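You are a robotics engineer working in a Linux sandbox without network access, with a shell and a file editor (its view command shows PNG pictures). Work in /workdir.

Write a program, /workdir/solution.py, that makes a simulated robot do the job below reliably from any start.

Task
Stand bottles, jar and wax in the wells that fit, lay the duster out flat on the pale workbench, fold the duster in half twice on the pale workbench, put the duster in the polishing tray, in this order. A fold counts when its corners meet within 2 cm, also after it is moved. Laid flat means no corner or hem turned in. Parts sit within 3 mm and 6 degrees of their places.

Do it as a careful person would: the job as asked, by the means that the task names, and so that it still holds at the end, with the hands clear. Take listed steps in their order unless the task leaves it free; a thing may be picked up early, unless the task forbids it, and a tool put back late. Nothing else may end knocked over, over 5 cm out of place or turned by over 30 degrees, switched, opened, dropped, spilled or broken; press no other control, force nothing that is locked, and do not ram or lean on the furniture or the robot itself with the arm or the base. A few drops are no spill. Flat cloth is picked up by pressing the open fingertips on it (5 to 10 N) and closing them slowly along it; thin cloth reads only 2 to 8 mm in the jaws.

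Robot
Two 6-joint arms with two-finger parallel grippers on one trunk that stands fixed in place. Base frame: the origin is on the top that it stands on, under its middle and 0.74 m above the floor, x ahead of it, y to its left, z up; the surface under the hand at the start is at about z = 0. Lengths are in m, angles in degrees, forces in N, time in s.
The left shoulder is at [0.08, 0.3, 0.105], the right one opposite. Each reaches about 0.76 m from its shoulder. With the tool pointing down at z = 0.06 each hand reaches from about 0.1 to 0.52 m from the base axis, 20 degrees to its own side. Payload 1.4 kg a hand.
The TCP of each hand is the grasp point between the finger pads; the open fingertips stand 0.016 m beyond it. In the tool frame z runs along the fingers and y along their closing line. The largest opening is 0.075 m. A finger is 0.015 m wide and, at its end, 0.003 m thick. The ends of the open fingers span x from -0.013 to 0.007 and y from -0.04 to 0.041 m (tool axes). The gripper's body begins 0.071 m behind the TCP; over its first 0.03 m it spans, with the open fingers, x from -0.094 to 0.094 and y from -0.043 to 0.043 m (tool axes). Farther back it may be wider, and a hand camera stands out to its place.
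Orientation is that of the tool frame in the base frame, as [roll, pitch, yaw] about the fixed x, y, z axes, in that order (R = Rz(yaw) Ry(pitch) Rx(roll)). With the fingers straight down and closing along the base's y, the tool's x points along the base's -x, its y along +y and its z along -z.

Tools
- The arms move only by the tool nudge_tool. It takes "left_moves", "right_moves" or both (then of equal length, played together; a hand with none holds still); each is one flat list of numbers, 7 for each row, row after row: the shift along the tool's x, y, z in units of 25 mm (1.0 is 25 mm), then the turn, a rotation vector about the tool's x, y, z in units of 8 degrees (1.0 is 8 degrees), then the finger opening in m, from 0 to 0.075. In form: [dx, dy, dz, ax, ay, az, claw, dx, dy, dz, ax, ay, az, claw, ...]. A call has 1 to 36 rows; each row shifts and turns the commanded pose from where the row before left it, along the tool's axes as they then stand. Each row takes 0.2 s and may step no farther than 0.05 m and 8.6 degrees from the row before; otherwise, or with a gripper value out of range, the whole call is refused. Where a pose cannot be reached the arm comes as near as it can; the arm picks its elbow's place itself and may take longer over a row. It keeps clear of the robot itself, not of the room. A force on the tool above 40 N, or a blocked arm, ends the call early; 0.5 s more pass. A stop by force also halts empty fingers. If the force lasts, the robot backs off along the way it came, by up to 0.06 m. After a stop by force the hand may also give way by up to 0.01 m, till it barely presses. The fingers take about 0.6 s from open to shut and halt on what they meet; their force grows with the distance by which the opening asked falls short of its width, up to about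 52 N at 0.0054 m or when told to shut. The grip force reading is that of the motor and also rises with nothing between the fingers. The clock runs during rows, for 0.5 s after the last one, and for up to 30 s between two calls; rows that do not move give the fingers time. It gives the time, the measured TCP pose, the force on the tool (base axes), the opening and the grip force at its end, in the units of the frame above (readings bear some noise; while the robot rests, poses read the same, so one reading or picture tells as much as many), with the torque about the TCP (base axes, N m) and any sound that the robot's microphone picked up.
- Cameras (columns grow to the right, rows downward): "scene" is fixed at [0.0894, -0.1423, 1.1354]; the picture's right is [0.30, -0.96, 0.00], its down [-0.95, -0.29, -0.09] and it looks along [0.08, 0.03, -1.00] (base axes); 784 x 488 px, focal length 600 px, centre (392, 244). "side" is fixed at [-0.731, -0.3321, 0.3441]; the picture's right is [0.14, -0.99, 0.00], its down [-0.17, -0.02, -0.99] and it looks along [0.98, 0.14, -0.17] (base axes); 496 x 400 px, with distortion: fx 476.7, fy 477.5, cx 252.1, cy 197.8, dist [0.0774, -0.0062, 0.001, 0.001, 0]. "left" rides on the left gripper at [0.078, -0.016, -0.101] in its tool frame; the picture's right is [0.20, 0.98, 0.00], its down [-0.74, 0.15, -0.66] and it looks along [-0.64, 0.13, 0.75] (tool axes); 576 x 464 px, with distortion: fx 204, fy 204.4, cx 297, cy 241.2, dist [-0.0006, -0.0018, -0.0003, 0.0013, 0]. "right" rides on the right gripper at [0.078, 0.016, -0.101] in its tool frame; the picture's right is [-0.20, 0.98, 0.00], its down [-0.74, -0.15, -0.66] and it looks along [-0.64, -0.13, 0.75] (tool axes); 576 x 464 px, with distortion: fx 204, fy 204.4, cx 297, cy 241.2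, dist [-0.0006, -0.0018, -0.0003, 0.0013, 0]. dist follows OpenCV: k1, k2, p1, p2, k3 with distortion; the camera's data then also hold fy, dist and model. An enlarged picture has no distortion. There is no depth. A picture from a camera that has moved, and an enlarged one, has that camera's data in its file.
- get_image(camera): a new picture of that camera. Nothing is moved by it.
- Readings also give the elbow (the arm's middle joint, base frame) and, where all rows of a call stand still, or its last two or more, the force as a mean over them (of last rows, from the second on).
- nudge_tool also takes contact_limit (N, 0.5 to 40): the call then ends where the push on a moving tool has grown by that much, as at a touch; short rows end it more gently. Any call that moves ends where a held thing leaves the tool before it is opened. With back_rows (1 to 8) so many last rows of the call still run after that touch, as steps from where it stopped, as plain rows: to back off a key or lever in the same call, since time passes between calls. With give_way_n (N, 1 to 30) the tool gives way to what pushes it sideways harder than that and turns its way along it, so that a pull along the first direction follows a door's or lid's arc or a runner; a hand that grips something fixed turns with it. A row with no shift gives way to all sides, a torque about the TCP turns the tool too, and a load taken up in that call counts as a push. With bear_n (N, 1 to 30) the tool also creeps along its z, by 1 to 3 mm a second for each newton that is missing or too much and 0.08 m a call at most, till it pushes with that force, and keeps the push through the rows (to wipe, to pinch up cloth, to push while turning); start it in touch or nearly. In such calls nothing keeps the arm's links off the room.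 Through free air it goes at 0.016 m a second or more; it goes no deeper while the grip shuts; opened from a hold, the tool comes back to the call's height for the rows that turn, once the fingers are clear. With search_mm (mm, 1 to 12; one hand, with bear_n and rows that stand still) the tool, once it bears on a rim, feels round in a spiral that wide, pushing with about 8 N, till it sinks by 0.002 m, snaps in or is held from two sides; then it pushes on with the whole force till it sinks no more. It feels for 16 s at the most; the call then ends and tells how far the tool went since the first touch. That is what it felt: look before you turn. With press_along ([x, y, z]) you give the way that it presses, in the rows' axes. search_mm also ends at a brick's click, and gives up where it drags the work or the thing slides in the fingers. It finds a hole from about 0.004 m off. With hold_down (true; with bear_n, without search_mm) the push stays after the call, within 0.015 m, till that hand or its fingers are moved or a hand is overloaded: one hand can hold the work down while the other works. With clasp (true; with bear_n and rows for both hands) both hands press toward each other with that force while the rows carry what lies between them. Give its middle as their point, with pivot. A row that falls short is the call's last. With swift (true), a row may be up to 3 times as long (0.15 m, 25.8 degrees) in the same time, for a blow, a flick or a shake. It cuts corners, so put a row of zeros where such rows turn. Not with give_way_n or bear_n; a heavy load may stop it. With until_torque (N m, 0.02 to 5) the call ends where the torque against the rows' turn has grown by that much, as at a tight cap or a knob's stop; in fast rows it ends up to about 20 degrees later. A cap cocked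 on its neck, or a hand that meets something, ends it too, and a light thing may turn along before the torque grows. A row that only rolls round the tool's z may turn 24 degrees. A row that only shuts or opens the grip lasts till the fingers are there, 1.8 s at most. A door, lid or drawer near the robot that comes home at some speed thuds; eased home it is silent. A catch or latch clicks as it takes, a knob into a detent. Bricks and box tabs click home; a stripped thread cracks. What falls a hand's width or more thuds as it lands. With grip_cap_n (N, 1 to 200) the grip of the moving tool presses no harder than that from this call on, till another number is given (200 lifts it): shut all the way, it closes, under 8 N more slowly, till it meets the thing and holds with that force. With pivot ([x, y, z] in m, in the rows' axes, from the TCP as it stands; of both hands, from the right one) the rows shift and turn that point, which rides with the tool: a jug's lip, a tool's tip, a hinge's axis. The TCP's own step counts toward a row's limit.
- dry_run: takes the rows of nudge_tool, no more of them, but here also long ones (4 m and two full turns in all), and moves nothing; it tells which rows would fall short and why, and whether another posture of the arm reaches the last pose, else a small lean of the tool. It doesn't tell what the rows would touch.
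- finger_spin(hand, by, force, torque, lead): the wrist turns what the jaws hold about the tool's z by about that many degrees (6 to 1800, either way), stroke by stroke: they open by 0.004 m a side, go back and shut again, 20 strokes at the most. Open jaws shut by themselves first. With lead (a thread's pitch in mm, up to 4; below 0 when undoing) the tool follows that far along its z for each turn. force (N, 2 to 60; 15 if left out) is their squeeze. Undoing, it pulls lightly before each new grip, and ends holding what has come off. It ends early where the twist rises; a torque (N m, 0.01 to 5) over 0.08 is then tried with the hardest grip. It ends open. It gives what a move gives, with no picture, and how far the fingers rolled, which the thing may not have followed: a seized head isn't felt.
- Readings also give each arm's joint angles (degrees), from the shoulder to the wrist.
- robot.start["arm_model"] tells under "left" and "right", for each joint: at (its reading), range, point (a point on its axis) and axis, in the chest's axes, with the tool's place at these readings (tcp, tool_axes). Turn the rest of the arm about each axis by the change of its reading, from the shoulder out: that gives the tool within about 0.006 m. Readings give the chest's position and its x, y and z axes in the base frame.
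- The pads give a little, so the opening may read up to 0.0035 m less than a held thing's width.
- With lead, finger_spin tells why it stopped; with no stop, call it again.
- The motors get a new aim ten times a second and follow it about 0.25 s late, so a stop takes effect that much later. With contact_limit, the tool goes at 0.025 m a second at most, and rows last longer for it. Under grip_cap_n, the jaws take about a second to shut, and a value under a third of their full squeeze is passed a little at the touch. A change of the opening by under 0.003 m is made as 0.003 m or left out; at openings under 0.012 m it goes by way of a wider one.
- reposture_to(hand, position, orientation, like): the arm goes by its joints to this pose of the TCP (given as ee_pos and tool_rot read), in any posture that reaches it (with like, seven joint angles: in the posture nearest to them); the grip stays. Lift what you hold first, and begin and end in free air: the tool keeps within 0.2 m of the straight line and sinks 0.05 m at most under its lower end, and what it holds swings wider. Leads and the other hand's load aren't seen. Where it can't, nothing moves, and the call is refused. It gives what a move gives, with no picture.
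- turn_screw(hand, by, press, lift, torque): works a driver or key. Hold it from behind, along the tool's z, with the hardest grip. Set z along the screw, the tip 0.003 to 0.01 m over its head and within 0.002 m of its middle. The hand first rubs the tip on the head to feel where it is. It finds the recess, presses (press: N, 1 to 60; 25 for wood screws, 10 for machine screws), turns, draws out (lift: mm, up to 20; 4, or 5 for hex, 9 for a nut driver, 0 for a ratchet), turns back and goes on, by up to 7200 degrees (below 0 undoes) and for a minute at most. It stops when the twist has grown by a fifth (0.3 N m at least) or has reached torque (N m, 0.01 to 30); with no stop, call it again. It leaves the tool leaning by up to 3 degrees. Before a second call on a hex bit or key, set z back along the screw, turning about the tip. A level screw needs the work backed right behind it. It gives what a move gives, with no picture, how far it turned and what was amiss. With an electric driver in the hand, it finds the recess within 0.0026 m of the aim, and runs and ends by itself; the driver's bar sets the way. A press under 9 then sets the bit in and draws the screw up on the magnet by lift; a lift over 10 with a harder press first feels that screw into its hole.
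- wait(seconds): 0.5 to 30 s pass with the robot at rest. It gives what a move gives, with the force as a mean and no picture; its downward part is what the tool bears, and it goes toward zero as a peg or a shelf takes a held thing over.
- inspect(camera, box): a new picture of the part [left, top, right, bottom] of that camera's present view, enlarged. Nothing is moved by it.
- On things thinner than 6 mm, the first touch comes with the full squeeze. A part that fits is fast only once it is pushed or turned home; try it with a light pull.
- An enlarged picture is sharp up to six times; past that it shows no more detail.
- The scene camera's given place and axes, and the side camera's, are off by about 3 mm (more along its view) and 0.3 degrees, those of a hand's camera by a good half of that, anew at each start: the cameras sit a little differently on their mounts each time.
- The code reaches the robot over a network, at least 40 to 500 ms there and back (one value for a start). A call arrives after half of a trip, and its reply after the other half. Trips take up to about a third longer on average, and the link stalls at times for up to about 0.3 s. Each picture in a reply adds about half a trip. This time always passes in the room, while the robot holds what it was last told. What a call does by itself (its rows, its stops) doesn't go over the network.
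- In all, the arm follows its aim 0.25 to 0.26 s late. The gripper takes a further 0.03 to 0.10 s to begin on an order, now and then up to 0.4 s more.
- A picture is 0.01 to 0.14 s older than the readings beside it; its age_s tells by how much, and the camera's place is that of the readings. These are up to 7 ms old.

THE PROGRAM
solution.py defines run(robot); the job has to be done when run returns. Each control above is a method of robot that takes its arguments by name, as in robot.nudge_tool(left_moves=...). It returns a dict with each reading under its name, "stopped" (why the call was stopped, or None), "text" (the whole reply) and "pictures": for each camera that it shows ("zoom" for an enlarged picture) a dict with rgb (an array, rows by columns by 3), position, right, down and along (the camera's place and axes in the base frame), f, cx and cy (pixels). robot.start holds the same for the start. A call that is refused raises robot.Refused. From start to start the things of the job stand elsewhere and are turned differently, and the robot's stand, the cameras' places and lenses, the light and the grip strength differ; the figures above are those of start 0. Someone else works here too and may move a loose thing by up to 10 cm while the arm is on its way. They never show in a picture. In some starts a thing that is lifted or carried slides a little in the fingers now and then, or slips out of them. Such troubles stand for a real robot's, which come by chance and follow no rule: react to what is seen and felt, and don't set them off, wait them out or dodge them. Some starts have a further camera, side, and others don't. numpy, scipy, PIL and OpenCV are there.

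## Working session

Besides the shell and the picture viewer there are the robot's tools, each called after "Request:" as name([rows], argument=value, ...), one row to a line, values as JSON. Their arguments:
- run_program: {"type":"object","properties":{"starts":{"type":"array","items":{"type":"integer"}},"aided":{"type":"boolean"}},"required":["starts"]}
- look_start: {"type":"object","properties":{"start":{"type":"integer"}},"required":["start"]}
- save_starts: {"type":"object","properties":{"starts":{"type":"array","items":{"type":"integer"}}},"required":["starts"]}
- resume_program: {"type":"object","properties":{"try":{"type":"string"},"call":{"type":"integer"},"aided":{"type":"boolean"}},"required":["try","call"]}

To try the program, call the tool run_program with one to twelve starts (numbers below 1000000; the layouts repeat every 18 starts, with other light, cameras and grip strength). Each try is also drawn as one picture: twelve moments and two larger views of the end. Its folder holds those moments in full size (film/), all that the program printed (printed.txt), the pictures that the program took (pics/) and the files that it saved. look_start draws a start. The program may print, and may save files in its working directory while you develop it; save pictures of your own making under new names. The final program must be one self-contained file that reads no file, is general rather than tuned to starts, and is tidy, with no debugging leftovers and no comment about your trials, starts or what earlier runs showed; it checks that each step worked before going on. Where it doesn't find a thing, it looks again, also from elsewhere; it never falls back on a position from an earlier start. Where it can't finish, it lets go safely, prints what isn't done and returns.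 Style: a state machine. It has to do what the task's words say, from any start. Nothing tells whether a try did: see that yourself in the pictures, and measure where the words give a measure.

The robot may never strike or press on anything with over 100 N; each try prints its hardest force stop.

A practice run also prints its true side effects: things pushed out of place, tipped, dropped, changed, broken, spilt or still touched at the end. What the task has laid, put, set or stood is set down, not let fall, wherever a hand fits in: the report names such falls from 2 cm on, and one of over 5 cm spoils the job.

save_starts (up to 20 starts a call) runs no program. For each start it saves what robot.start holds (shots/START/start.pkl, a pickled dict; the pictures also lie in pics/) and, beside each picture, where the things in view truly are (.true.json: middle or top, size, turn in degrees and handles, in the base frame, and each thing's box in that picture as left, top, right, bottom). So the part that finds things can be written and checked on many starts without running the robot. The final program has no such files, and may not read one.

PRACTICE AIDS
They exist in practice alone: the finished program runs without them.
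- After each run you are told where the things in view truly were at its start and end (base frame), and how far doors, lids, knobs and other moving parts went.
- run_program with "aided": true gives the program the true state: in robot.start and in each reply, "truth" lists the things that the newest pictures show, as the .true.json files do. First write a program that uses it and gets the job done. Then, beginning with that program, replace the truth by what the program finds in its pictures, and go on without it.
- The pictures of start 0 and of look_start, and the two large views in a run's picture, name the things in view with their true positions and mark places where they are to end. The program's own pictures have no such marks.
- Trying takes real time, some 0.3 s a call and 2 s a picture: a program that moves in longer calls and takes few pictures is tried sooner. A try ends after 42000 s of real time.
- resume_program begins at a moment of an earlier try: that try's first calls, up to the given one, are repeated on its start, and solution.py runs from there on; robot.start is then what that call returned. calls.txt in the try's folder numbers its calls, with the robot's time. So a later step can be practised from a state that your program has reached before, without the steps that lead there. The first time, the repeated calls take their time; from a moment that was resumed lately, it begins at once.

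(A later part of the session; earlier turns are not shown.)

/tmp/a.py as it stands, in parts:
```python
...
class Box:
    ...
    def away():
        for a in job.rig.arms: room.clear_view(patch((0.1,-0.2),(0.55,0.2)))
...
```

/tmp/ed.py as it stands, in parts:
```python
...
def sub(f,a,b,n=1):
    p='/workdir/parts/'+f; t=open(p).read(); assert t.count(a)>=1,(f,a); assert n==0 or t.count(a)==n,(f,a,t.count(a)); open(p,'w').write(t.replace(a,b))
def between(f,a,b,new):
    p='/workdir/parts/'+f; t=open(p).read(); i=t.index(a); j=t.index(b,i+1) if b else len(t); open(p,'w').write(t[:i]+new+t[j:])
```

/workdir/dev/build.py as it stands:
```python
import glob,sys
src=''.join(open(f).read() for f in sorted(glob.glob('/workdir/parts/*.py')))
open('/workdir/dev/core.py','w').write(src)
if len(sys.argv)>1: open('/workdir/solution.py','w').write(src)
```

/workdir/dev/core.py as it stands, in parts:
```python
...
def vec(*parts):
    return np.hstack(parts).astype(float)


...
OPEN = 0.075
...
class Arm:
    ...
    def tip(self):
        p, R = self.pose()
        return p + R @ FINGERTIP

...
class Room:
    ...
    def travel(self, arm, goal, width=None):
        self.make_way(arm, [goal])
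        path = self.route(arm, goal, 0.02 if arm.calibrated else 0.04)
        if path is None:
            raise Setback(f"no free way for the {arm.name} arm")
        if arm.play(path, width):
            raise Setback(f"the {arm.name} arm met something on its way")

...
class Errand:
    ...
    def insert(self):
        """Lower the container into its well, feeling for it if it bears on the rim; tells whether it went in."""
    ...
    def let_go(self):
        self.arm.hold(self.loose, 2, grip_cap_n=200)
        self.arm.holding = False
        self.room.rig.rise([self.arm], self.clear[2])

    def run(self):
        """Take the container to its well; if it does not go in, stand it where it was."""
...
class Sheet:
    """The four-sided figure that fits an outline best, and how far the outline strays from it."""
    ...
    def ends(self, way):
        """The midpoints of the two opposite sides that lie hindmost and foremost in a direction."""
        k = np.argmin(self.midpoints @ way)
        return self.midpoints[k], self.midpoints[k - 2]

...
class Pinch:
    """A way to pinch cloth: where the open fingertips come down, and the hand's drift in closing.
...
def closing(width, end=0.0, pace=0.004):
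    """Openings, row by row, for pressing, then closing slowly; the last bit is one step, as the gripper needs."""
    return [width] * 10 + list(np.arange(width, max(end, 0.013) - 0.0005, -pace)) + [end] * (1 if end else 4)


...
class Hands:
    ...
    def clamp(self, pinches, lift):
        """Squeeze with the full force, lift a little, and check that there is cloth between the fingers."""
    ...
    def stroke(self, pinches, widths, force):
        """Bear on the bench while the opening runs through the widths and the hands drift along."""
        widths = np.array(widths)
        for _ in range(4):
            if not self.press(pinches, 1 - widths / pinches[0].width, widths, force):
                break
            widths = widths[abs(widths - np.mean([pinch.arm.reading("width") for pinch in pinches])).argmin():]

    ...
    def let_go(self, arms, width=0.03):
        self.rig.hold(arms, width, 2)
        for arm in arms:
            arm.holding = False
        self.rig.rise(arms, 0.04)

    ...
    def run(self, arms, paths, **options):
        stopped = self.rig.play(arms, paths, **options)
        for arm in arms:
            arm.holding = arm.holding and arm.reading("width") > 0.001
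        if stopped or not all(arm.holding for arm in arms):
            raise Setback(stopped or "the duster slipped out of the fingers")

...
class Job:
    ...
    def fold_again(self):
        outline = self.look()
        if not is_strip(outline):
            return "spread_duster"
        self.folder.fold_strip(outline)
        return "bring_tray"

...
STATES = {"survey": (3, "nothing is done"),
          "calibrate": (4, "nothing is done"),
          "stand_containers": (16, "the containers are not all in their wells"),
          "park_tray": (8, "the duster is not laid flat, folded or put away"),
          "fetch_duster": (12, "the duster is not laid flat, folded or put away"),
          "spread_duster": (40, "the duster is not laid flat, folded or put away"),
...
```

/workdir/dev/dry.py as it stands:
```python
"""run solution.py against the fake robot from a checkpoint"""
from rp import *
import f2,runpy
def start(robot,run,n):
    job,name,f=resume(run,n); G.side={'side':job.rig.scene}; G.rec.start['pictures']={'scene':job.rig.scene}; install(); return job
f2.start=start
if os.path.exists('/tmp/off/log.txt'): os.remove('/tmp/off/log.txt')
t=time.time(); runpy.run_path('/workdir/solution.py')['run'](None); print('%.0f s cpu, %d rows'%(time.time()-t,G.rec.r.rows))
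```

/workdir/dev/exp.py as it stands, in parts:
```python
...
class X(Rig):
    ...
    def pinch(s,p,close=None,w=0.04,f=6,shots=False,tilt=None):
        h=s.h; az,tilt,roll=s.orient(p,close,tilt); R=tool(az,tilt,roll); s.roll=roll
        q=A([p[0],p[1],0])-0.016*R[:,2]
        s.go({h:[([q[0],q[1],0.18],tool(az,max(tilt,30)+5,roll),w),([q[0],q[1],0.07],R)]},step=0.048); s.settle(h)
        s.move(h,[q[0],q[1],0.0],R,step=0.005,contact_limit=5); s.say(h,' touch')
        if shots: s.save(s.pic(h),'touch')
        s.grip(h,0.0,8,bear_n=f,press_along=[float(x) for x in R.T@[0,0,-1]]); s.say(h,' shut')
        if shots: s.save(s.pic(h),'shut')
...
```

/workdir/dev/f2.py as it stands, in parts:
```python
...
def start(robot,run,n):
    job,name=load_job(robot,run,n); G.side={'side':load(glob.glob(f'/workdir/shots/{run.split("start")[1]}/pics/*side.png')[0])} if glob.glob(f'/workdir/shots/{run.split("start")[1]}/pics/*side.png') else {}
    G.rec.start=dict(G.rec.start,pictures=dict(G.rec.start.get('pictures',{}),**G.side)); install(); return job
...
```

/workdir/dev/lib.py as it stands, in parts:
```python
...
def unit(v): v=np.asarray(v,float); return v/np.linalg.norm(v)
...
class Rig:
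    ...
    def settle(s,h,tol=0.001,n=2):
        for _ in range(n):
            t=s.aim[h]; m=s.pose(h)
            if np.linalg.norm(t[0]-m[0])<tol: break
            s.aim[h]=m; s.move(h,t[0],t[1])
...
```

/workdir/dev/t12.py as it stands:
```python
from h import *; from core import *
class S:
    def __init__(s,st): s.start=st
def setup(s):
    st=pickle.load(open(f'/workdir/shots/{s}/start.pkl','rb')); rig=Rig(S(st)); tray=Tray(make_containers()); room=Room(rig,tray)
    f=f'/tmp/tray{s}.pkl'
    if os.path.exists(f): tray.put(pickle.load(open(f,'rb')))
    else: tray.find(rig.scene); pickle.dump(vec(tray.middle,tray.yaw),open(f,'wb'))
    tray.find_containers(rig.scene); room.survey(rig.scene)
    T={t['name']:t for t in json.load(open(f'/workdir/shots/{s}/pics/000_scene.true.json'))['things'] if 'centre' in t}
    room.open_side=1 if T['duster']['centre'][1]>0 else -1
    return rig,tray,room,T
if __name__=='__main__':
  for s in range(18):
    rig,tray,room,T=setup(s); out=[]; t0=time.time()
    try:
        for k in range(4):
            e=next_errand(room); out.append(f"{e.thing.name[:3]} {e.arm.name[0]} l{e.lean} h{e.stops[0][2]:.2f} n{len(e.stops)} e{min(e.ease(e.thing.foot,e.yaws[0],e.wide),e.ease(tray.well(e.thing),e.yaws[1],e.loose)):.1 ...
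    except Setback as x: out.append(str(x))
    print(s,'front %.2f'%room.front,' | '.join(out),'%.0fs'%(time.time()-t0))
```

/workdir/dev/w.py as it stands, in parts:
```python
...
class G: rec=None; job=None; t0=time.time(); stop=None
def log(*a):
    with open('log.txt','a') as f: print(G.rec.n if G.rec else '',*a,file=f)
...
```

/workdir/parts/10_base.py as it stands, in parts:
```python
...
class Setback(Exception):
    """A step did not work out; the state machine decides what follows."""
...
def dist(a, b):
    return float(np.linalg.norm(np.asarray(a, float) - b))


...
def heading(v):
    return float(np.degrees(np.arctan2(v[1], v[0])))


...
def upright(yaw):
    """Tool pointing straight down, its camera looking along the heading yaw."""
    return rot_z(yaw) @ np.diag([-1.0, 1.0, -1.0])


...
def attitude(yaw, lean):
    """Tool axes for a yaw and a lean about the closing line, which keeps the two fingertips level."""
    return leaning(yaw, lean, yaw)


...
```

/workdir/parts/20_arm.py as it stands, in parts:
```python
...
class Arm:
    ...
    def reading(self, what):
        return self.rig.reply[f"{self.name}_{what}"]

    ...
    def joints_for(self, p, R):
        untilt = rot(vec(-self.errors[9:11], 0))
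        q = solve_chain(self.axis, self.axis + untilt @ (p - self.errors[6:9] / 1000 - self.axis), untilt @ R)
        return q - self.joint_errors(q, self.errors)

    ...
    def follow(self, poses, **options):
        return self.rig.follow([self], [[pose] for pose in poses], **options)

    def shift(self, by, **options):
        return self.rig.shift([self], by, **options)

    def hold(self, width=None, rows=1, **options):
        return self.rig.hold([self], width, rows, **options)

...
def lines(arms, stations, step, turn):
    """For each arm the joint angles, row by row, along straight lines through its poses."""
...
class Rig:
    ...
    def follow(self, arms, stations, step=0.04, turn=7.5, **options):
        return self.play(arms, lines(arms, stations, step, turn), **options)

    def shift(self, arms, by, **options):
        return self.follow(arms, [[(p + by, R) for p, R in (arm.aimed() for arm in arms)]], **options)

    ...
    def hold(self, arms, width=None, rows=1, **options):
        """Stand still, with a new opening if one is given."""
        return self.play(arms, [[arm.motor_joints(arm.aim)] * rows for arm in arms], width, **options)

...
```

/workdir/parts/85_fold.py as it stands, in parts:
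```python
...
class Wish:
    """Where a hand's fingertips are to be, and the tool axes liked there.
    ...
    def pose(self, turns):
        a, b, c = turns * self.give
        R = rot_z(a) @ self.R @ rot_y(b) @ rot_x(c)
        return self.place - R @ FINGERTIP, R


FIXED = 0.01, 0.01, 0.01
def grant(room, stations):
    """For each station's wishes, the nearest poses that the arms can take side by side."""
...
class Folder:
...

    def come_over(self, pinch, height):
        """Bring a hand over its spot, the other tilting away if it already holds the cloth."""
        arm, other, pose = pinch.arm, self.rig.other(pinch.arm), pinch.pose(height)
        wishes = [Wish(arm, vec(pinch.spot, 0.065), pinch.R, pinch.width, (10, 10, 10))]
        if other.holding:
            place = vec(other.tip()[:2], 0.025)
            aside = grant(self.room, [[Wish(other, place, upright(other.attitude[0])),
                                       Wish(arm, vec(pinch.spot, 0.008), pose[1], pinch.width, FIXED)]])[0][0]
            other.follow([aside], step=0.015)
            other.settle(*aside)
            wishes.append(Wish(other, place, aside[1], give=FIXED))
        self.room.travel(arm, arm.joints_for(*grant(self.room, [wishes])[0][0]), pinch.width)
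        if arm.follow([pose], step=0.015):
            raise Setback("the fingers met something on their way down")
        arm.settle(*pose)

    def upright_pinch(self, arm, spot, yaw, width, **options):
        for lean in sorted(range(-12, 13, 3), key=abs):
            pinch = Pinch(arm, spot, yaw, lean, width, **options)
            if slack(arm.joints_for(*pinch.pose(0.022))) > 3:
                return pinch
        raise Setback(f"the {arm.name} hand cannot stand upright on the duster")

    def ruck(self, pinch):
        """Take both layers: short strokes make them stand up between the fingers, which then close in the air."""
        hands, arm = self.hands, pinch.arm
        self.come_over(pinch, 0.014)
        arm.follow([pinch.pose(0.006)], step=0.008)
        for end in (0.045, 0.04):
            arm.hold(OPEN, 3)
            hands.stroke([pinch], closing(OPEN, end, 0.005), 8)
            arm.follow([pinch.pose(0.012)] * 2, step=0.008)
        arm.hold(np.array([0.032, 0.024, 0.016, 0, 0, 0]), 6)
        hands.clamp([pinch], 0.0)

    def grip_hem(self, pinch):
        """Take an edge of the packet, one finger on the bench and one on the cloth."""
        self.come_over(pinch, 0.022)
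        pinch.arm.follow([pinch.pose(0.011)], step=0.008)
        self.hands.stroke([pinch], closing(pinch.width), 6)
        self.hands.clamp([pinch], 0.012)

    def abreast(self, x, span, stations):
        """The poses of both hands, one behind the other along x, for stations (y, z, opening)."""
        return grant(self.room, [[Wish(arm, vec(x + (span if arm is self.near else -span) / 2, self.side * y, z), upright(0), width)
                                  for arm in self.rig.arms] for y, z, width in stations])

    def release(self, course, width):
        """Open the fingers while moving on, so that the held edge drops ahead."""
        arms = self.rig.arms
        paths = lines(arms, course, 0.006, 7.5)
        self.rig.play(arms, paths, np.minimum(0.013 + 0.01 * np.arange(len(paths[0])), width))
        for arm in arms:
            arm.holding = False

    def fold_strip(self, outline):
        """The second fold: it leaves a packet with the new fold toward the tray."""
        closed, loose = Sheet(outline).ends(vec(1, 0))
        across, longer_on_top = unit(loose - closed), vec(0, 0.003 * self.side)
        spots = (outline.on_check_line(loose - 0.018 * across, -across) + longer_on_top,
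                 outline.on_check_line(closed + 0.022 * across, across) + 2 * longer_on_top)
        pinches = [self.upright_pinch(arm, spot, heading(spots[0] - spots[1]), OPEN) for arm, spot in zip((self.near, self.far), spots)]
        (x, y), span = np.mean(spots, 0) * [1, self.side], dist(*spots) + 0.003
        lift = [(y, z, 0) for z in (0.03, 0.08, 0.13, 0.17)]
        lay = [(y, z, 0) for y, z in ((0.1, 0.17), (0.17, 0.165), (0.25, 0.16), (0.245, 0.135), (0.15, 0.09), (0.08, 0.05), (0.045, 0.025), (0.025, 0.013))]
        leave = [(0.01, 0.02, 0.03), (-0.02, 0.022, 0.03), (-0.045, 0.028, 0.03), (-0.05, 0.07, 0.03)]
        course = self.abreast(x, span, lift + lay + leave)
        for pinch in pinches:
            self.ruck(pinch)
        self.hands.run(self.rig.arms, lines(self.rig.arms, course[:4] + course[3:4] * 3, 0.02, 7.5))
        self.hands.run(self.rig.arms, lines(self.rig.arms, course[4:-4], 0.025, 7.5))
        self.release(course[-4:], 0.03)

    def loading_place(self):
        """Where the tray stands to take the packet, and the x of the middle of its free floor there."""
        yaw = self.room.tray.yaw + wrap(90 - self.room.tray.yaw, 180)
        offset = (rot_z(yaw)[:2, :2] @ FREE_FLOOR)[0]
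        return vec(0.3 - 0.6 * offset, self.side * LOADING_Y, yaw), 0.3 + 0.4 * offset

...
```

```bash
cd /workdir; cat parts/20_arm.py
```

```text
# ---------------------------------------------------------------------- arms

UPPER_ARM, FOREARM, FOREARM_BEND, WRIST = 0.264, 0.2523, 13.76, 0.0738
WRIST_TO_TCP = np.array([0.044, 0.0, 0.1667])
FINGERTIP = np.array([-0.003, 0.0, 0.016])
JOINT_LOW = np.array([-140.0, -80.0, 26.0, -83.0, -80.0, -113.0])
JOINT_HIGH = np.array([140.0, 112.0, 168.0, 83.0, 80.0, 113.0])
OPEN = 0.075
# Spread of the errors that an arm is calibrated for: joint zeros (degrees), base shift (mm),
# base tilt (degrees), elbow sag (degrees per metre of lever), camera mount (mm, degrees).
ERROR_SPREAD = vec([0.4, 0.5, 1.0, 3, 2.5, 3], [10, 8, 3], [0.25, 0.25], [2.0], [1.7] * 3, [0.2] * 3)


def chain(axis, q):
    """TCP, tool axes and the places of shoulder, elbow, wrist and hand for joint angles q."""
    turn = rot_z(q[0])
    shoulder = axis + 0.02 * turn[:, 0]
    elbow = shoulder + UPPER_ARM * turn @ rot_y(q[1])[:, 2]
    wrist = elbow + FOREARM * turn @ rot_y(q[1] + q[2] - FOREARM_BEND)[:, 2]
    pitch = turn @ rot_y(q[1] + q[2] + q[3])
    hand = wrist + WRIST * pitch[:, 2]
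    R = pitch @ rot_x(q[4]) @ rot_z(q[5])
    return hand + R @ WRIST_TO_TCP, R, (shoulder, elbow, wrist, hand)


def solve_chain(axis, p, R):
    """Joint angles for a pose; where it is too far, the elbow's angle lies beyond its limit."""
    hand = p - R @ WRIST_TO_TCP - axis
    yaw = heading(hand)
    local = rot_z(-yaw) @ R
    swing = np.degrees(np.arcsin(np.clip(-local[1, 2], -1, 1)))
    pitch = wrap(heading([local[2, 2], local[0, 2]]) - 120) + 120
    roll = heading((rot_x(-swing) @ rot_y(-pitch) @ local)[:, 0])
    out, up = vec(np.hypot(hand[0], hand[1]) - 0.02, hand[2]) - WRIST * toward(pitch)[::-1]
    cosine = (out ** 2 + up ** 2 - UPPER_ARM ** 2 - FOREARM ** 2) / (2 * UPPER_ARM * FOREARM)
    bend = np.degrees(np.arccos(np.clip(cosine, -1, 1))) - 200 * max(cosine - 1, 0)
    shoulder = heading([up, out]) - heading(vec(UPPER_ARM, 0) + FOREARM * toward(bend))
    return vec(yaw, shoulder, bend + FOREARM_BEND, pitch - shoulder - bend - FOREARM_BEND, swing, roll)


def slack(q):
    """Degrees that the nearest joint has left to its limit."""
    return float(min((q - JOINT_LOW).min(), (JOINT_HIGH - q).min()))


class Arm:
    """One arm, commanded in true poses; its calibration turns them into motor poses."""

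    def __init__(self, rig, name):
        self.rig, self.name = rig, name
        self.side = 1 if name == "left" else -1
        self.axis = np.array([0.06, 0.3 * self.side, 0.105])
        self.errors = np.zeros(len(ERROR_SPREAD))
        self.sightings = []
        self.calibrated = self.holding = self.fell_short = False
        self.attitude = 0.0, 0.0
        self.width = min(self.reading("width"), OPEN)
        self.aim = p, R = self.motor_pose()
        self.camera = carried(rig.reply["pictures"][name], R.T, -R.T @ p)
        self.rest = None, None

    def reading(self, what):
        return self.rig.reply[f"{self.name}_{what}"]

    def motor_pose(self):
        roll, pitch, yaw = self.reading("tool_rot")
        return vec(self.reading("ee_pos")), rot_z(yaw) @ rot_y(pitch) @ rot_x(roll)

    def motor_joints(self, pose=None):
        return solve_chain(self.axis, *(pose or self.motor_pose()))

    def bearing(self, place):
        return heading(np.asarray(place)[:2] - self.axis[:2])

    def radius(self, place):
        return dist(np.asarray(place)[:2], self.axis[:2])

    @staticmethod
    def joint_errors(q, errors):
        lever = FOREARM * np.sin(np.radians(q[1] + q[2] - FOREARM_BEND)) + 0.1 * np.sin(np.radians(q[1:4].sum()))
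        return errors[:6] + vec(0, 0, errors[11] * (lever - 0.25), 0, 0, 0)

    def true_pose(self, q, errors=None):
        errors = self.errors if errors is None else errors
        p, R, _ = chain(self.axis, q + self.joint_errors(q, errors))
        tilt = rot(vec(errors[9:11], 0))
        return self.axis + tilt @ (p - self.axis) + errors[6:9] / 1000, tilt @ R

    def joints_for(self, p, R):
        untilt = rot(vec(-self.errors[9:11], 0))
        q = solve_chain(self.axis, self.axis + untilt @ (p - self.errors[6:9] / 1000 - self.axis), untilt @ R)
        return q - self.joint_errors(q, self.errors)

    def pose(self):
        return self.true_pose(self.motor_joints())

    def aimed(self):
        return self.true_pose(self.motor_joints(self.aim))

    def tip(self):
        p, R = self.pose()
        return p + R @ FINGERTIP

    def raised(self, height):
        """The aimed pose with the fingertips higher, pitched outward if the arm needs that."""
        p, R = self.aimed()
        tip, across = p + R @ FINGERTIP + height * UP, vec(toward(self.bearing(p) - 90), 0)
        poses = [(tip - axes @ FINGERTIP, axes) for axes in (rot(across * pitch) @ R for pitch in range(0, 31, 2))]
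        return max(poses, key=lambda pose: min(slack(self.joints_for(*pose)), 2))

    def true_camera(self, cam, q, errors=None):
        """A picture of this hand's camera with the camera put where it truly was."""
        errors = self.errors if errors is None else errors
        p0, R0, _ = chain(self.axis, q)
        p, R = self.true_pose(q, errors)
        turn = R @ rot(errors[15:18]) @ R0.T
        offset = R0.T @ (cam["position"] - p0) + errors[12:15] / 1000
        return carried(cam, turn, p + R @ offset - turn @ cam["position"])

    def learn(self, cam, q, seen, covariance):
        """Add a measured place of the hand camera and fit the arm's errors to all so far."""
        bare = [{k: c[k] for k in ("position", "right", "down", "along")} for c in (cam, seen)]
        weight = np.linalg.inv(np.linalg.cholesky(covariance + np.diag([0.6] * 3 + [0.04] * 3)))
        self.sightings.append((bare[0], q, bare[1], weight))
        self.errors = least_squares(self.misfit, self.errors, loss="soft_l1", f_scale=2.0,
                                    x_scale=ERROR_SPREAD).x

    def misfit(self, errors):
        parts = [errors / ERROR_SPREAD]
        for cam, q, seen, weight in self.sightings:
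            model = self.true_camera(cam, q, errors)
            turn = sum(np.outer(model[k], seen[k]) for k in ("right", "down", "along"))
            parts.append(weight @ vec(1000 * (model["position"] - seen["position"]), rotvec(turn)))
        return np.concatenate(parts)

    def spheres(self, q, width):
        """Centres and radii of balls that enclose the arm; the fingers' ten come first."""
        p, R = self.true_pose(q)
        shoulder, elbow, wrist, hand = chain(self.axis, q)[2]
        crank = elbow + 0.06 * rot_z(q[0]) @ rot_y(q[1] + q[2] - 90)[:, 2]
        finger = [(-0.003, 0.002, 0.008, 0.008), (-0.012, 0.005, -0.012, 0.014), (-0.008, 0.01, -0.036, 0.015),
                  (-0.04, 0.01, -0.035, 0.016), (-0.078, 0.01, -0.05, 0.016)]
        balls = [(x, s * (width / 2 + y), z, r) for x, y, z, r in finger for s in (-1, 1)]
        balls += [(x, y, -0.08, 0.026) for x in (-0.02, -0.07) for y in (-0.02, 0.02)]
        balls += [(0.085, -0.016 * self.side, -0.105, 0.02), (0.035, 0, -0.115, 0.015), (-0.044, 0, -0.12, 0.035)]
        balls = np.array(balls)
        motor = hand - 0.066 * rot_z(q[0]) @ rot_y(q[1:4].sum())[:, 0]
        links = [motor, hand, wrist, elbow, crank]
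        links += [a + (b - a) * t for a, b in ((shoulder, elbow), (crank, wrist)) for t in (0.25, 0.5, 0.75)]
        return (np.vstack([p + balls[:, :3] @ R.T, links]),
                vec(balls[:, 3], 0.043, 0.045, 0.05, 0.055, 0.045, [0.04] * 6))

    def resting_spheres(self):
        if self.rest[0] is not self.aim:
            self.rest = self.aim, self.spheres(self.motor_joints(self.aim), OPEN)
        return self.rest[1]

    def sweep(self, q0, q1):
        """Joint angles, one set for each row, along a straight line in joint space."""
        poses = [chain(self.axis, q0 + (q1 - q0) * k / 8)[:2] for k in range(9)]
        longest = max(max(dist(a[0], b[0]) / 0.044, np.linalg.norm(rotvec(a[1].T @ b[1])) / 8)
                      for a, b in zip(poses, poses[1:]))
        count = int(max(1, np.ceil(8 * longest)))
        return [q0 + (q1 - q0) * k / count for k in range(1, count + 1)]

    def rows(self, path, widths):
        rows, (p0, R0) = [], self.aim
        for q, self.width in zip(path, widths):
            p1, R1, _ = chain(self.axis, q)
            rows += vec(R0.T @ (p1 - p0) / 0.025, rotvec(R0.T @ R1) / 8, self.width).tolist()
            p0, R0 = p1, R1
        return rows

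    def note_aim(self, path, options):
        """Keep track of the commanded pose, which a stop or a press leaves off the path's end."""
        text, (now, axes) = self.rig.reply["text"], self.motor_pose()
        p, R = chain(self.axis, path[-1])[:2]
        if "the measured one" in text:
            p, R = now, axes
        elif self.rig.reply["stopped"] or "search_mm" in options:
            p, R = now, min((chain(self.axis, q) for q in path), key=lambda pose: dist(pose[0], now))[1]
        elif "bear_n" in options:
            p = vec(p[:2], now[2])
        self.aim, self.fell_short = (p, R), f"{self.name} hand out of reach" in text and dist(p, now) > 0.015

    def play(self, path, width=None, **options):
        return self.rig.play([self], [path], width, **options)

    def follow(self, poses, **options):
        return self.rig.follow([self], [[pose] for pose in poses], **options)

    def shift(self, by, **options):
        return self.rig.shift([self], by, **options)

    def hold(self, width=None, rows=1, **options):
        return self.rig.hold([self], width, rows, **options)

    def settle(self, p, R):
        self.rig.settle([self], [(p, R)])


def lines(arms, stations, step, turn):
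    """For each arm the joint angles, row by row, along straight lines through its poses."""
    paths, last = [[] for _ in arms], [arm.aimed() for arm in arms]
    for poses in stations:
        moves = [(p1 - p0, rotvec(R0.T @ R1)) for (p0, R0), (p1, R1) in zip(last, poses)]
        count = int(np.ceil(max(max(np.linalg.norm(d) / step, np.linalg.norm(w) / turn, 1) for d, w in moves)))
        for arm, path, (p, R), (d, w) in zip(arms, paths, last, moves):
            path += [arm.joints_for(p + d * k / count, R @ rot(w * k / count)) for k in range(1, count + 1)]
        last = poses
    return paths


class Rig:
    """The robot's calls, with the last readings kept."""

    def __init__(self, robot):
        self.robot, self.reply = robot, robot.start
        self.scene = robot.start["pictures"]["scene"]
        self.arms = [Arm(self, "left"), Arm(self, "right")]

    def other(self, arm):
        return self.arms[arm is self.arms[0]]

    def play(self, arms, paths, width=None, **options):
        """Run joint paths of equal length together; gives why they were stopped, or None."""
        if any(min(map(slack, path)) < min(slack(arm.motor_joints(arm.aim)), 0) - 2 for arm, path in zip(arms, paths)):
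            raise Setback("a pose on the way is out of reach")
        widths = [np.broadcast_to(arm.width if width is None else width, len(paths[0])) for arm in arms]
        for first in range(0, len(paths[0]), 36):
            parts = [path[first:first + 36] for path in paths]
            moves = {f"{arm.name}_moves": arm.rows(part, w[first:]) for arm, part, w in zip(arms, parts, widths)}
            self.reply = self.robot.nudge_tool(**moves, **options)
            for arm, part in zip(arms, parts):
                arm.note_aim(part, options)
            if self.reply["stopped"]:
                return self.reply["stopped"]
        return "a hand fell short of its pose" if any(arm.fell_short for arm in arms) else None

    def follow(self, arms, stations, step=0.04, turn=7.5, **options):
        return self.play(arms, lines(arms, stations, step, turn), **options)

    def shift(self, arms, by, **options):
        return self.follow(arms, [[(p + by, R) for p, R in (arm.aimed() for arm in arms)]], **options)

    def rise(self, arms, height, **options):
        return self.follow(arms, [[arm.raised(height) for arm in arms]], step=0.015, **options)

    def hold(self, arms, width=None, rows=1, **options):
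        """Stand still, with a new opening if one is given."""
        return self.play(arms, [[arm.motor_joints(arm.aim)] * rows for arm in arms], width, **options)

    def settle(self, arms, poses, within=0.001):
        """Take out what the soft joints leave between the tools and their poses."""
        for _ in range(3):
            if all(dist(p, now) < within and np.linalg.norm(rotvec(axes.T @ R)) < 700 * within
                   for (p, R), (now, axes) in zip(poses, (arm.pose() for arm in arms))):
                break
            for arm in arms:
                arm.aim = arm.motor_pose()
            if self.follow(arms, [poses]):
                break

    def picture(self, camera):
        return self.robot.get_image(camera=camera)["pictures"][camera]

    def close_up(self, camera, view, points, pad=4):
        """An enlarged picture of the part of a view that holds the points."""
        size = np.array(view["rgb"].shape[1::-1])
        pixels = project(view, points)
        low = np.clip(pixels.min(0) - pad, 0, size - 24)
        high = np.clip(pixels.max(0) + pad, low + 24, size)
        return self.robot.inspect(camera=camera, box=[int(v) for v in (*low, *high)])["pictures"]["zoom"]
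```

```bash
cd /workdir; cat parts/50_slide.py parts/55_wells.py; cat dev/ed.py
```

```text
# ----------------------------------------------------------- sliding the tray

RIM_SPOTS = ([(vec(side * 0.1166, y), 90) for side in (-1, 1) for y in (-0.13, -0.09, -0.04, 0.0, 0.04)]
             + [(vec(x, -0.1566), 0) for x in (-0.08, 0.0, 0.08)])


def tray_from_above(room):
    """Measure the tray's place with the scene camera; gives the enlarged picture, or None."""
    rig, tray = room.rig, room.tray
    for again in (False, True):
        if again:
            believed = vec(tray.middle, tray.yaw)
            if tray.find(rig.picture("scene"), tray.yaw + np.arange(-51, 52, 3)) < 0.25:
                tray.put(believed)
                break
        points = tray.to_base(patch((-0.13, -0.17), (0.13, 0.17)))
        room.clear_view(points)
        view = rig.close_up("scene", rig.scene, np.vstack([tray.outline(0.02), tray.outline(0, 0.1)]))
        blocked, believed = room.arm_mask(view), vec(tray.middle, tray.yaw)
        pixels = project(view, points)
        shown = in_picture(view, pixels) & (sample(blocked, pixels) == 0)
        if shown.mean() > 0.55 and tray.fit(view, blocked, 20) > (0.3 if again else 0.48):
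            return view
        tray.put(believed)
    return None


def find_tray(room):
    """Measure the tray's place, from above or else with a hand camera; gives the picture."""
    view, tray = tray_from_above(room), room.tray
    if view is not None:
        return view
    for arm in sorted((a for a in room.rig.arms if a.calibrated), key=lambda a: -a.radius(tray.middle)):
        for q in tray_views(room, arm, 3):
            room.travel(arm, q, OPEN)
            view, believed = hand_picture(room.rig, arm), vec(tray.middle, tray.yaw)
            if tray.fit(view, finger_mask(view["rgb"]), 20) > 0.45:
                return view
            tray.put(believed)
    raise Setback("the tray is not to be seen")


def tray_course(tray, stops):
    """Places (x, y, yaw) of the tray, a small step apart, on its way through the stops."""
    course = [vec(tray.middle, tray.yaw)]
    for stop in stops:
        start = course[-1]
        move = vec(stop[:2] - start[:2], wrap(stop[2] - start[2]))
        count = int(max(1, np.linalg.norm(move[:2]) / 0.012, abs(move[2]) / 3))
        course += [start + move * k / count for k in range(1, count + 1)]
    return course


def free_course(tray, goal):
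    """The most direct course to the goal on which the tray clears the robot's feet."""
    feet = np.array([vec(0.1, side * y) for side in (1, -1) for y in np.linspace(0.2, 0.4, 9)]
                    + [0.05 * toward(angle) for angle in range(-90, 91, 30)])

    def gap(place):
        return np.linalg.norm(np.maximum(abs((feet - place[:2]) @ rot_z(place[2])[:2, :2]) - TRAY_HALF, 0), axis=1).min()

    out, back = (vec(max(place[0], 0.29), np.clip(place[1], -0.08, 0.08)) for place in (tray.middle, goal))
    for stops in ([], [vec(out, tray.yaw)], [vec(back, goal[2])], [vec(out, tray.yaw), vec(back, goal[2])]):
        course = tray_course(tray, [*stops, goal])
        straight_at_sides = all(abs(place[1]) < 0.2 or abs(wrap(place[2] - 90, 180)) < 10 for place in course[3:])
        if straight_at_sides and min(map(gap, course)) > min(gap(course[0]), gap(goal), 0.02) - 0.004:
            break
    return course


def rim_pose(place, spot, yaw, lean):
    R = rot_z(place[2]) @ leaning(yaw, lean, yaw)
    return vec(place[:2], 0) + rot_z(place[2]) @ vec(spot, 0.012) - R @ FINGERTIP, R


def best_rim_grip(room, course):
    """The arm and the poses with which one grip on the rim takes the tray farthest along its course."""
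    tray, best = room.tray, (0, None, [])
    for arm, (spot, along), flip, lean in itertools.product(room.rig.arms, RIM_SPOTS, (0, 180), (0, -15, 15, -30, 30)):
        poses, least = [], 90
        cramped = max(0.03 - np.linalg.norm(tray.cloth - spot, axis=1).min(), 0)
        for place in course:
            pose = rim_pose(place, spot, along + flip, lean)
            q = arm.joints_for(*pose)
            if min(slack(q), slack(arm.joints_for(pose[0] + 0.045 * UP, pose[1]))) < 3:
                break
            tray.put(place)
            if room.clearance(arm, q, 0.024, touching=True, others=False) < 0.006:
                break
            poses.append(pose)
            least = min(least, slack(q))
        score = len(poses) * (1 - 30 * cramped) + (min(least, 20) - abs(lean) / 3) / 40
        if len(poses) > 1 and score > best[0]:
            best = score, arm, poses
    tray.put(course[0])
    return best[1:]


def slide_tray(room, goal, within=0.012):
    """Slide the tray by its rim to a place (x, y, yaw), turning it where there is room to."""
    rig, tray = room.rig, room.tray
    for _ in range(8):
        if dist(tray.middle, goal[:2]) < within and abs(wrap(goal[2] - tray.yaw)) < 300 * within:
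            return
        course = free_course(tray, goal)
        arm, poses = best_rim_grip(room, course)
        if arm is None:
            raise Setback("no grip on the tray's rim is within reach")
        p, R = poses[0]
        room.make_way(arm, [arm.joints_for(*pose) for pose in poses[::4]])
        room.travel(arm, arm.joints_for(p + 0.045 * UP, R), 0.024)
        arm.settle(p + 0.03 * UP, R)
        if not arm.follow([(p, R)], step=0.01, contact_limit=15):
            arm.hold(0.0)
            if 0.003 < arm.reading("width") < 0.01:
                if not arm.follow(poses[1:], step=0.015):
                    arm.settle(*poses[-1])
                tray.put(course[np.argmin([dist(pose[0], arm.pose()[0]) for pose in poses])])
        arm.hold(0.024)
        arm.shift(0.04 * UP)
        find_tray(room)
    raise Setback("the tray did not get to its place")


# ------------------------------------------------------ standing the containers

LOW_CARRY, HIGH_CARRY, GRIP_FORCE = 0.028, 0.115, 20


def find_containers(room):
    """Measure the places of the tray and the containers, looking wider and from elsewhere if need be."""
    rig, tray = room.rig, room.tray
    missing = set(tray.find_containers(find_tray(room)))
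    if missing:
        around = patch(tray.middle - 0.25, tray.middle + 0.25)
        room.clear_view(around)
        missing &= set(tray.find_containers(rig.close_up("scene", rig.scene, around)))
    for arm in rig.arms:
        if missing and arm.calibrated:
            missing &= set(tray.find_containers(look_at(room, arm, tray.outline(0.05))))
    if missing:
        raise Setback("not seen standing: " + ", ".join(thing.name for thing in missing))


class Errand:
    """The way on which one hand takes a container to its well: stops of the container's foot, and the hand's yaws."""

    def __init__(self, room, arm, thing, lean):
        self.room, self.arm, self.thing, self.lean = room, arm, thing, lean
        self.wide, self.loose = 2 * thing.radius + 0.018, 2 * thing.radius + 0.008
        self.clear = (thing.height - thing.grip_height + 0.034) * UP
        self.stops, self.yaws = [], (0, 0)

    def pose(self, foot, yaw):
        return foot + self.thing.grip_height * UP, attitude(yaw, self.lean)

    def ease(self, foot, yaw, width):
        """How freely the arm stands in a pose, from 1 down; it cannot below 0."""
        q = self.arm.joints_for(*self.pose(foot, yaw))
        if slack(q) < 3:
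            return -1.0
        gap = self.room.clearance(self.arm, q, width, touching=True, spare=self.thing, others=False)
        return min((slack(q) - 3) / 10, (gap - 0.002) / 0.015, 1.0)

    def yaws_at(self, foot, width):
        """The yaws with which the hand can go down round the container at a place, each with its ease."""
        bearing = self.arm.bearing(foot)
        eases = [(min(self.ease(foot + k * self.clear, yaw, width) for k in (0, 0.5, 1)), yaw)
                 for yaw in bearing + np.arange(-105, 106, 7.5)]
        return sorted(((ease - abs(yaw - bearing) / 500, yaw) for ease, yaw in eases if ease > 0), reverse=True)

    def course(self):
        """Foot places and yaws, a short way apart, from stop to stop."""
        feet = [a + (b - a) * t for a, b in zip(self.stops, self.stops[1:])
                for t in np.linspace(0, 1, 2 + int(dist(a, b) / 0.015))[1:]]
        return list(zip(feet, np.linspace(*self.yaws, len(feet))))

    def free(self):
        """Whether hand and container pass all else on their course."""
        tray, thing = self.room.tray, self.thing
        others = [t for t in tray.containers if t is not thing]
        course = self.course()
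        return (all(foot[2] > t.foot[2] + t.height + 0.01 or dist(foot[:2], t.foot[:2]) > t.radius + thing.radius + 0.012
                    for foot, _ in course for t in others)
                and all(self.ease(foot, yaw, 2 * thing.radius) > 0 for foot, yaw in course))

    def plan(self, height):
        """Choose stops and yaws for carrying at a height; gives the ease of the way, or None."""
        tray, thing = self.room.tray, self.thing
        start, goal = thing.foot, tray.well(thing)
        level = max(FLOOR + height, RIM_TOP + 0.014 if tray.gap(start) > 0 else 0)
        takes, puts = self.yaws_at(start, self.wide), self.yaws_at(goal, self.loose)
        pairs = sorted(itertools.product(takes[:8], puts[:8]), key=lambda p: abs(p[0][1] - p[1][1]) / 300 - p[0][0] - p[1][0])
        detours = [[]] + [[place] for place in tray.to_base(patch((-0.08, -0.05), (0.08, 0.05), 3))]
        for (take, put), detour in itertools.product(pairs[:12:3], detours):
            self.stops, self.yaws = [vec(place[:2], level) for place in (start, *detour, goal)], (take[1], put[1])
            if self.free():
                return min(take[0], put[0])
        return None

    def take(self):
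        arm, thing = self.arm, self.thing
        p, R = self.pose(thing.foot, self.yaws[0])
        self.room.make_way(arm, [arm.joints_for(*self.pose(foot + z, yaw)) for foot, yaw in self.course() for z in (0, self.clear)])
        self.room.travel(arm, arm.joints_for(p + self.clear, R), self.wide)
        arm.settle(p + self.clear, R)
        cam = hand_picture(self.room.rig, arm)
        place, shown = thing.fit_top(cam, np.dstack(tints(cam["rgb"], 0.6)), thing.foot + thing.height * UP)
        if shown < 0.35 or dist(place, thing.foot[:2]) > 0.005:
            raise Setback(f"the {thing.name} is not where it was")
        if arm.follow([(p, R)], step=0.015, contact_limit=10):
            raise Setback(f"the fingers met something at the {thing.name}")
        arm.settle(p, R)
        arm.hold(0.0, 3, grip_cap_n=GRIP_FORCE)
        self.check_grip()

    def check_grip(self):
        self.arm.holding = abs(self.arm.reading("width") + 0.0015 - 2 * self.thing.radius) < 0.005
        if not self.arm.holding:
            raise Setback(f"the {self.thing.name} is not in the fingers")

    def carry(self, course):
        stopped = self.arm.follow([self.pose(*stop) for stop in course], step=0.02)
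        self.check_grip()
        if stopped:
            raise Setback(f"the {self.thing.name} met something")

    def insert(self):
        """Lower the container into its well, feeling for it if it bears on the rim; tells whether it went in."""
        arm, well = self.arm, self.room.tray.well(self.thing)
        p, R = self.pose(well, self.yaws[1])
        down = (R.T @ -UP).tolist()
        arm.settle(p + 0.021 * UP, R)
        arm.follow([(p + 0.003 * UP, R)], step=0.005, contact_limit=8)
        for options in ({}, {"search_mm": 5}, {"search_mm": 8}):
            arm.hold(rows=5, bear_n=5, press_along=down, **options)
            if arm.pose()[0][2] < p[2] + 0.005:
                return True
        return False

    def let_go(self):
        self.arm.hold(self.loose, 2, grip_cap_n=200)
        self.arm.holding = False
        self.room.rig.rise([self.arm], self.clear[2])

    def run(self):
        """Take the container to its well; if it does not go in, stand it where it was."""
        arm, thing = self.arm, self.thing
        course = [(self.stops[0], self.yaws[0])] + self.course()
        try:
            self.take()
            self.carry(course)
            if not self.insert():
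                self.carry(course[::-1])
                raise Setback(f"the {thing.name} did not go into its well")
        finally:
            if arm.holding and arm.pose()[0][2] > FLOOR + thing.grip_height + 0.005:
                arm.shift((thing.grip_height - arm.pose()[0][2]) * UP, step=0.005, contact_limit=8)
            self.let_go()


def next_errand(room):
    """The errand for a container that is not yet in its well: low and upright if any can be."""
    waiting = [thing for thing in room.tray.containers if not room.tray.seated(thing)]
    for height, thing in itertools.product((LOW_CARRY, HIGH_CARRY), waiting):
        options = []
        for lean, arm in itertools.product((0, 12, -12, 24, 36), room.rig.arms):
            errand = Errand(room, arm, thing, lean)
            ease = errand.plan(height)
            if ease is not None:
                options.append((ease - abs(lean) / 60, errand))
                if ease > 0.6:
                    break
        if options:
            return max(options, key=lambda option: option[0])[1]
    raise Setback("no container can be taken to its well")
import re
def sub(f,a,b,n=1):
    p='/workdir/parts/'+f; t=open(p).read(); assert t.count(a)>=1,(f,a); assert n==0 or t.count(a)==n,(f,a,t.count(a)); open(p,'w').write(t.replace(a,b))
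def between(f,a,b,new):
    p='/workdir/parts/'+f; t=open(p).read(); i=t.index(a); j=t.index(b,i+1) if b else len(t); open(p,'w').write(t[:i]+new+t[j:])
```

```bash
cd /workdir; cp -r parts parts_old9; cat > /tmp/e1.py <<'EOF'
import sys; sys.path.insert(0,'/workdir/dev')
from ed import *
between('85_fold.py','    def come_over(','    def upright_pinch(','''    def come_over(self, pinch, height):
        """Bring a hand over its spot, from the side if the other already holds the cloth and has to tilt away."""
        arm, other = pinch.arm, self.rig.other(pinch.arm)
        approach, neighbour = [(0, 0.065)], []
        if other.holding:
            place = vec(other.tip()[:2], 0.025)
            aside = grant(self.room, [[Wish(other, place, upright(other.attitude[0]), give=(3, 10, 3)),
                                       Wish(arm, vec(pinch.spot, 0.012), pinch.R, pinch.width, FIXED)]])[0][0]
            other.follow([aside], step=0.015)
            other.settle(*aside)
            approach, neighbour = [(0, 0.05), (0.03, 0.07), (0.08, 0.09)], [Wish(other, place, aside[1], give=FIXED)]
        wishes = [Wish(arm, vec(pinch.spot - [0, self.side * y], z), pinch.R, pinch.width, (10, 10, 10)) for y, z in approach]
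        first, *rest = [poses[0] for poses in grant(self.room, [[wish, *neighbour] for wish in wishes])[::-1]]
        self.room.travel(arm, arm.joints_for(*first), pinch.width)
        if arm.follow([*rest, pinch.pose(height)], step=0.015):
            raise Setback("the fingers met something on their way down")
        arm.settle(*pinch.pose(height))

''')
between('85_fold.py','    def ruck(','    def grip_hem(','''    def ruck(self, pinch, strokes):
        """Take both layers: strokes make them stand up between the fingers, which then close clear of the bench."""
        hands, arm = self.hands, pinch.arm
        self.come_over(pinch, 0.017)
        for end in strokes:
            arm.hold(OPEN, 3)
            arm.follow([pinch.pose(0.0065)], step=0.008)
            hands.stroke([pinch], closing(OPEN, end, 0.005), 8)
            arm.follow([pinch.pose(0.023)] * 2, step=0.008)
        for aside in (0.005, -0.01, 0.005, 0):
            widths = vec(np.arange(arm.width - 0.004, 0.0125, -0.004), 0, 0, 0)
            arm.hold(widths, len(widths))
            hands.clamp([pinch], 0.0)
            if arm.reading("width") < 0.005 or not aside:
                break
            arm.hold(0.025, 2)
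            arm.shift(vec(0, aside, 0))

''')
sub('85_fold.py','''self.side * y, z), upright(0), width)
''','''self.side * y, z), upright(0), width, (3, 10, 4))
''')
between('85_fold.py','    def fold_strip(','    def loading_place(','''    def fold_strip(self, outline):
        """The second fold: it leaves a packet with the new fold toward the tray."""
        arms = self.rig.arms
        closed, loose = Sheet(outline).ends(vec(1, 0))
        across, longer_below = unit(loose - closed), vec(0, 0.005 * self.side)
        outer = self.upright_pinch(self.near, loose - 0.018 * across + longer_below, heading(across), OPEN)
        inner = Pinch(self.far, closed + 0.022 * across + longer_below, heading(across), 20, OPEN)
        (x, y), span = (outer.spot + inner.spot) / 2 * [1, self.side], dist(outer.spot, inner.spot) + 0.003
        lift = [(y, z, 0) for z in (0.04, 0.08, 0.13, 0.175)]
        out = [(0.1, 0.175, 0), (0.18, 0.172, 0), (0.265, 0.168, 0)]
        lay = [(0.26, 0.153, 0), (0.17, 0.128, 0), (0.11, 0.09, 0), (0.06, 0.045, 0), (0.025, 0.015, 0)]
        leave = [(0.01, 0.02, 0.03), (-0.02, 0.022, 0.03), (-0.045, 0.028, 0.03), (-0.05, 0.07, 0.03)]
        course = self.abreast(x, span, lift + out + lay + leave)
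        self.ruck(outer, (0.045, 0.022))
        self.ruck(inner, (0.022,))
        for poses, step in ((course[:4] + course[3:4] * 3, 0.02), (course[4:7] + course[6:7] * 3, 0.025), (course[7:-4], 0.017)):
            self.hands.run(arms, lines(arms, poses, step, 7.5))
        self.release(course[-4:], 0.03)

''')
EOF
python3 /tmp/e1.py && python3 dev/build.py && cat >> dev/w.py <<'EOF'
def go(job,state,stop=None,**limits):
    """the program's own loop from a state on"""
    G.stop=stop; entered=dict.fromkeys(STATES,0)
    while state!='done':
        entered[state]+=1
        if entered[state]>limits.get(state,STATES[state][0]): log('limit',state); break
        try: state=getattr(job,state)()
        except (Setback,G.rec.r.Refused) as t: job.let_go()
    log('end')
EOF
cat dev/rp.py | head -70; cat dev/h.py | head -50
```

```text
"""offline replay of one state from a checkpoint, with a fake robot"""
from t13 import *
from smoke import Fake
def resume(run,n,pics=None):
    job,name,n,tr=ck(run,n); st=dict(job.rig.reply); st['pictures']={'scene':job.rig.scene}
    f=Fake(st); fs=sorted(x for x in glob.glob(f'/workdir/runs/{run}/v*scenez.png') if int(x.split('/v')[-1][:4])>n)
    if fs: f.pic=load(fs[0])
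    G.rec=job.rig.robot=QuietRec(f,n,save=False); G.rec.truth=tr; G.job=job
    for a in job.rig.arms: f.pose[a.name]=a.aim
    os.makedirs('/tmp/off',exist_ok=True); os.chdir('/tmp/off')
    return job,name,f
"""dev harness: counting wrapper, checkpoints, picture dumps"""
import sys,pickle,json,glob,os,time; sys.path.insert(0,'/workdir/dev')
import numpy as np, cv2
np.set_printoptions(precision=3,suppress=True,linewidth=170)
class Rec:
    def __init__(s,robot,n=0,save=True):
        s.r=robot; s.n=n; s.start=robot.start; s.Refused=robot.Refused; s.truth={}; s.save=save; s.clock=0; s.readings=None; s.note(robot.start)
    def note(s,rep):
        for t in rep.get('truth') or []:
            if t['name'] not in s.truth or ('centre' in t)==('centre' in s.truth[t['name']]): s.truth[t['name']]=t
        s.clock=rep.get('clock',getattr(s,'clock',0))
    def __getattr__(s,name):
        if name.startswith('__'): raise AttributeError(name)
        def call(**k):
            rep=getattr(s.r,name)(**k); s.n+=1; s.note(rep); s.last=rep
            if s.save and name in('get_image','inspect'):
                c=list(rep['pictures'].values())[0]; f=f"v{s.n:04d}_{k['camera']}{'z' if name=='inspect' else ''}"
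                cv2.imwrite(f+'.png',c['rgb'][...,::-1])
                json.dump({**{a:(b.tolist() if hasattr(b,'tolist') else b) for a,b in c.items() if a!='rgb'},'truth':rep.get('truth'),'r':getattr(s,'readings',None)},open(f+'.json','w'))
            if name in('nudge_tool','wait'):
                odd=[l for l in rep['text'].split('\n') if l.strip() and not l.startswith(('clock','left_','right_','chest','left joints','right joints','stops so far'))]
                if odd: print(f'   !{s.n}',' | '.join(odd)[:330])
            if name in('nudge_tool','wait'): s.readings={a:b for a,b in rep.items() if a.startswith(('left','right'))}
            return rep
        return call
def checkpoint(rig,obj,tag=''):
    rec=rig.robot; rig.robot=None
    pickle.dump((rig,obj,rec.n,rec.truth),open(f'ck{rec.n:04d}.pkl','wb')); rig.robot=rec; print('CK',rec.n,tag,'t=%.0f'%rec.clock)
def restore(robot,run,n):
    rig,obj,n,tr=pickle.load(open(f'/workdir/runs/{run}/ck{n:04d}.pkl','rb')); rig.robot=Rec(robot,n); rig.robot.truth=tr; return rig,obj
def load(f):
    c=json.load(open(f[:-4]+'.json')); c['rgb']=cv2.imread(f)[...,::-1].copy()
    for k in('position','right','down','along'): c[k]=np.array(c[k])
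    return c
```

```bash
cd /workdir; cat > solution.py <<'EOF'
import sys; sys.path.insert(0,'/workdir/dev')
from f2 import *
def run(robot):
    job=start(robot,'085_start9',330)
    if robot is None: job.fold_again()
    else: go(job,'fold_again',spread_duster=0,park_tray=0)
EOF
dev/py dev/dry.py 2>&1 | tail -5; cat /tmp/off/log.txt | cut -c1-200 | tail; cat dev/smoke.py | head -50
```

```text
5 s cpu, 316 rows
330 == fold_again t=629 wall 0 cpu 0
333 see [[374,205,1],[373,-152,1],[374,-155,4],[374,199,6]] 0.51 top 0.006 share 0.50 [353,176,356,176] stray 5 whole 1 [357, 360, 7, 4, 351, 354]
347   ruck [0.0019, np.float64(0.02)] ['[361,31,23]', '[281,-218,202]'] [[374,205,1],[373,-152,1],[374,-155,4],[374,199,6]] [357, 360, 7, 4, 351, 354]
358   ruck [0.0019, 0.0019] ['[361,31,25]', '[225,30,23]'] [[374,205,1],[373,-152,1],[374,-155,4],[374,199,6]] [357, 360, 7, 4, 351, 354]
362   laid [0.0019, 0.0019] ['[362,25,15]', '[224,25,15]'] [[374,205,1],[373,-152,1],[374,-155,4],[374,199,6]] [357, 360, 7, 4, 351, 354]
364   released [np.float64(0.03), np.float64(0.03)] ['[362,-50,70]', '[224,-50,70]'] [[374,205,1],[373,-152,1],[374,-155,4],[374,199,6]] [357, 360, 7, 4, 351, 354]
from w import *
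from t12 import setup
from scipy.spatial.transform import Rotation as Ro
class Fake:
    Refused=RuntimeError
    def __init__(s,st):
        s.start=st; s.rep=dict(st); s.pic=st['pictures']['scene']; s.thick=0.0019; s.rows=0
        s.pose={n:(np.array(st[n+'_ee_pos']),Ro.from_euler('xyz',st[n+'_tool_rot'],degrees=True).as_matrix()) for n in('left','right')}
    def nudge_tool(s,**k):
        s.rep=dict(s.rep,stopped=None,text='',truth=None)
        for n in('left','right'):
            p,R=s.pose[n]
            for r in np.reshape(k.get(n+'_moves',[]),(-1,7)):
                lim=3 if k.get('swift') else 1; s.rows+=1
                assert np.linalg.norm(r[:3])*.025<=.05*lim and np.linalg.norm(r[3:6])*8<=8.6*lim and 0<=r[6]<=.075,r
                p=p+R@r[:3]*.025; R=R@rot(r[3:6]*8); s.rep[n+'_width']=max(r[6],s.thick)
            s.pose[n]=p,R; s.rep[n+'_ee_pos']=p; s.rep[n+'_tool_rot']=Ro.from_matrix(R).as_euler('xyz',degrees=True)
        return s.rep
    def wait(s,**k): return s.rep
    def get_image(s,camera,**k): return {'pictures':{camera:s.start['pictures'][camera] if camera!='scene' else s.pic},'truth':s.pic.get('truth')}
    def inspect(s,**k): return {'pictures':{'zoom':s.pic},'truth':s.pic.get('truth')}
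def make(s,parked=True):
    os.makedirs('/tmp/off',exist_ok=True); os.chdir('/tmp/off')
    rig,tray,room,T=setup(s); fake=Fake(rig.robot.start); G.rec=QuietRec(fake,save=False); job=Job(G.rec); job.tray.put(vec(tray.middle,tray.yaw))
    job.tray.find_containers(rig.scene); job.room.survey(rig.scene); job.room.open_side=room.open_side
    for a in job.rig.arms: a.calibrated=True
    P=job.room.grid.places(); job.room.bare|=(abs(P[...,1])<0.55)&(P[...,0]<job.room.front); job.room.survey(rig.scene)
    if parked:
        for t in job.tray.containers: t.foot=job.tray.well(t)
        job.tray.put(vec(0.28,-0.295*room.open_side,tray.yaw+wrap(90-tray.yaw,180))); job.spreader=Spreader(job.hands)
    return job,fake
if __name__=='__main__':
    install()
    if 'e' in sys.argv[1]:
        job,fake=make(9,False); Container.fit_top=lambda t,c,l,top:(top[:2],1)
        for k in range(4):
            e=next_errand(job.room); fake.thick=2*e.thing.radius; e.run(); e.thing.foot=job.tray.well(e.thing)
    if 'f' in sys.argv[1]:
      for s in range(36):
        job,fake=make(s); t0=time.time(); room=job.room
        try:
            o=search_duster(room); o=outline_in(room,fake.pic,o.rim.min(0)-.05,o.rim.max(0)+.05,level=0.015); job.spreader.toss(o)
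            pts=patch((0.1,min(-0.17*room.open_side,0.3*room.open_side)),(0.55,max(-0.17*room.open_side,0.3*room.open_side))); room.clear_view(pts)
            cover=in_picture(fake.pic,project(fake.pic,patch((0.11,-0.17),(0.5,0.22),15))).mean()
            print(s,'ok %.1fs'%(time.time()-t0),[room.hidden(a,a.motor_joints(),pts).mean().round(2) for a in job.rig.arms],cover)
        except Setback as e: print(s,e)
    if 's' in sys.argv[1]:
        for f in [f for r in('029','037','038','039','040','041') for f in sorted(glob.glob(f'/workdir/runs/{r}_start9/v*scenez.png'))][::2]:
            job,fake=make(9); fake.pic=load(f); t0=time.time(); G.rec.note(fake.pic)
            for a in job.rig.arms: job.room.stand_aside(a,lambda q:-abs(q[0]))
```

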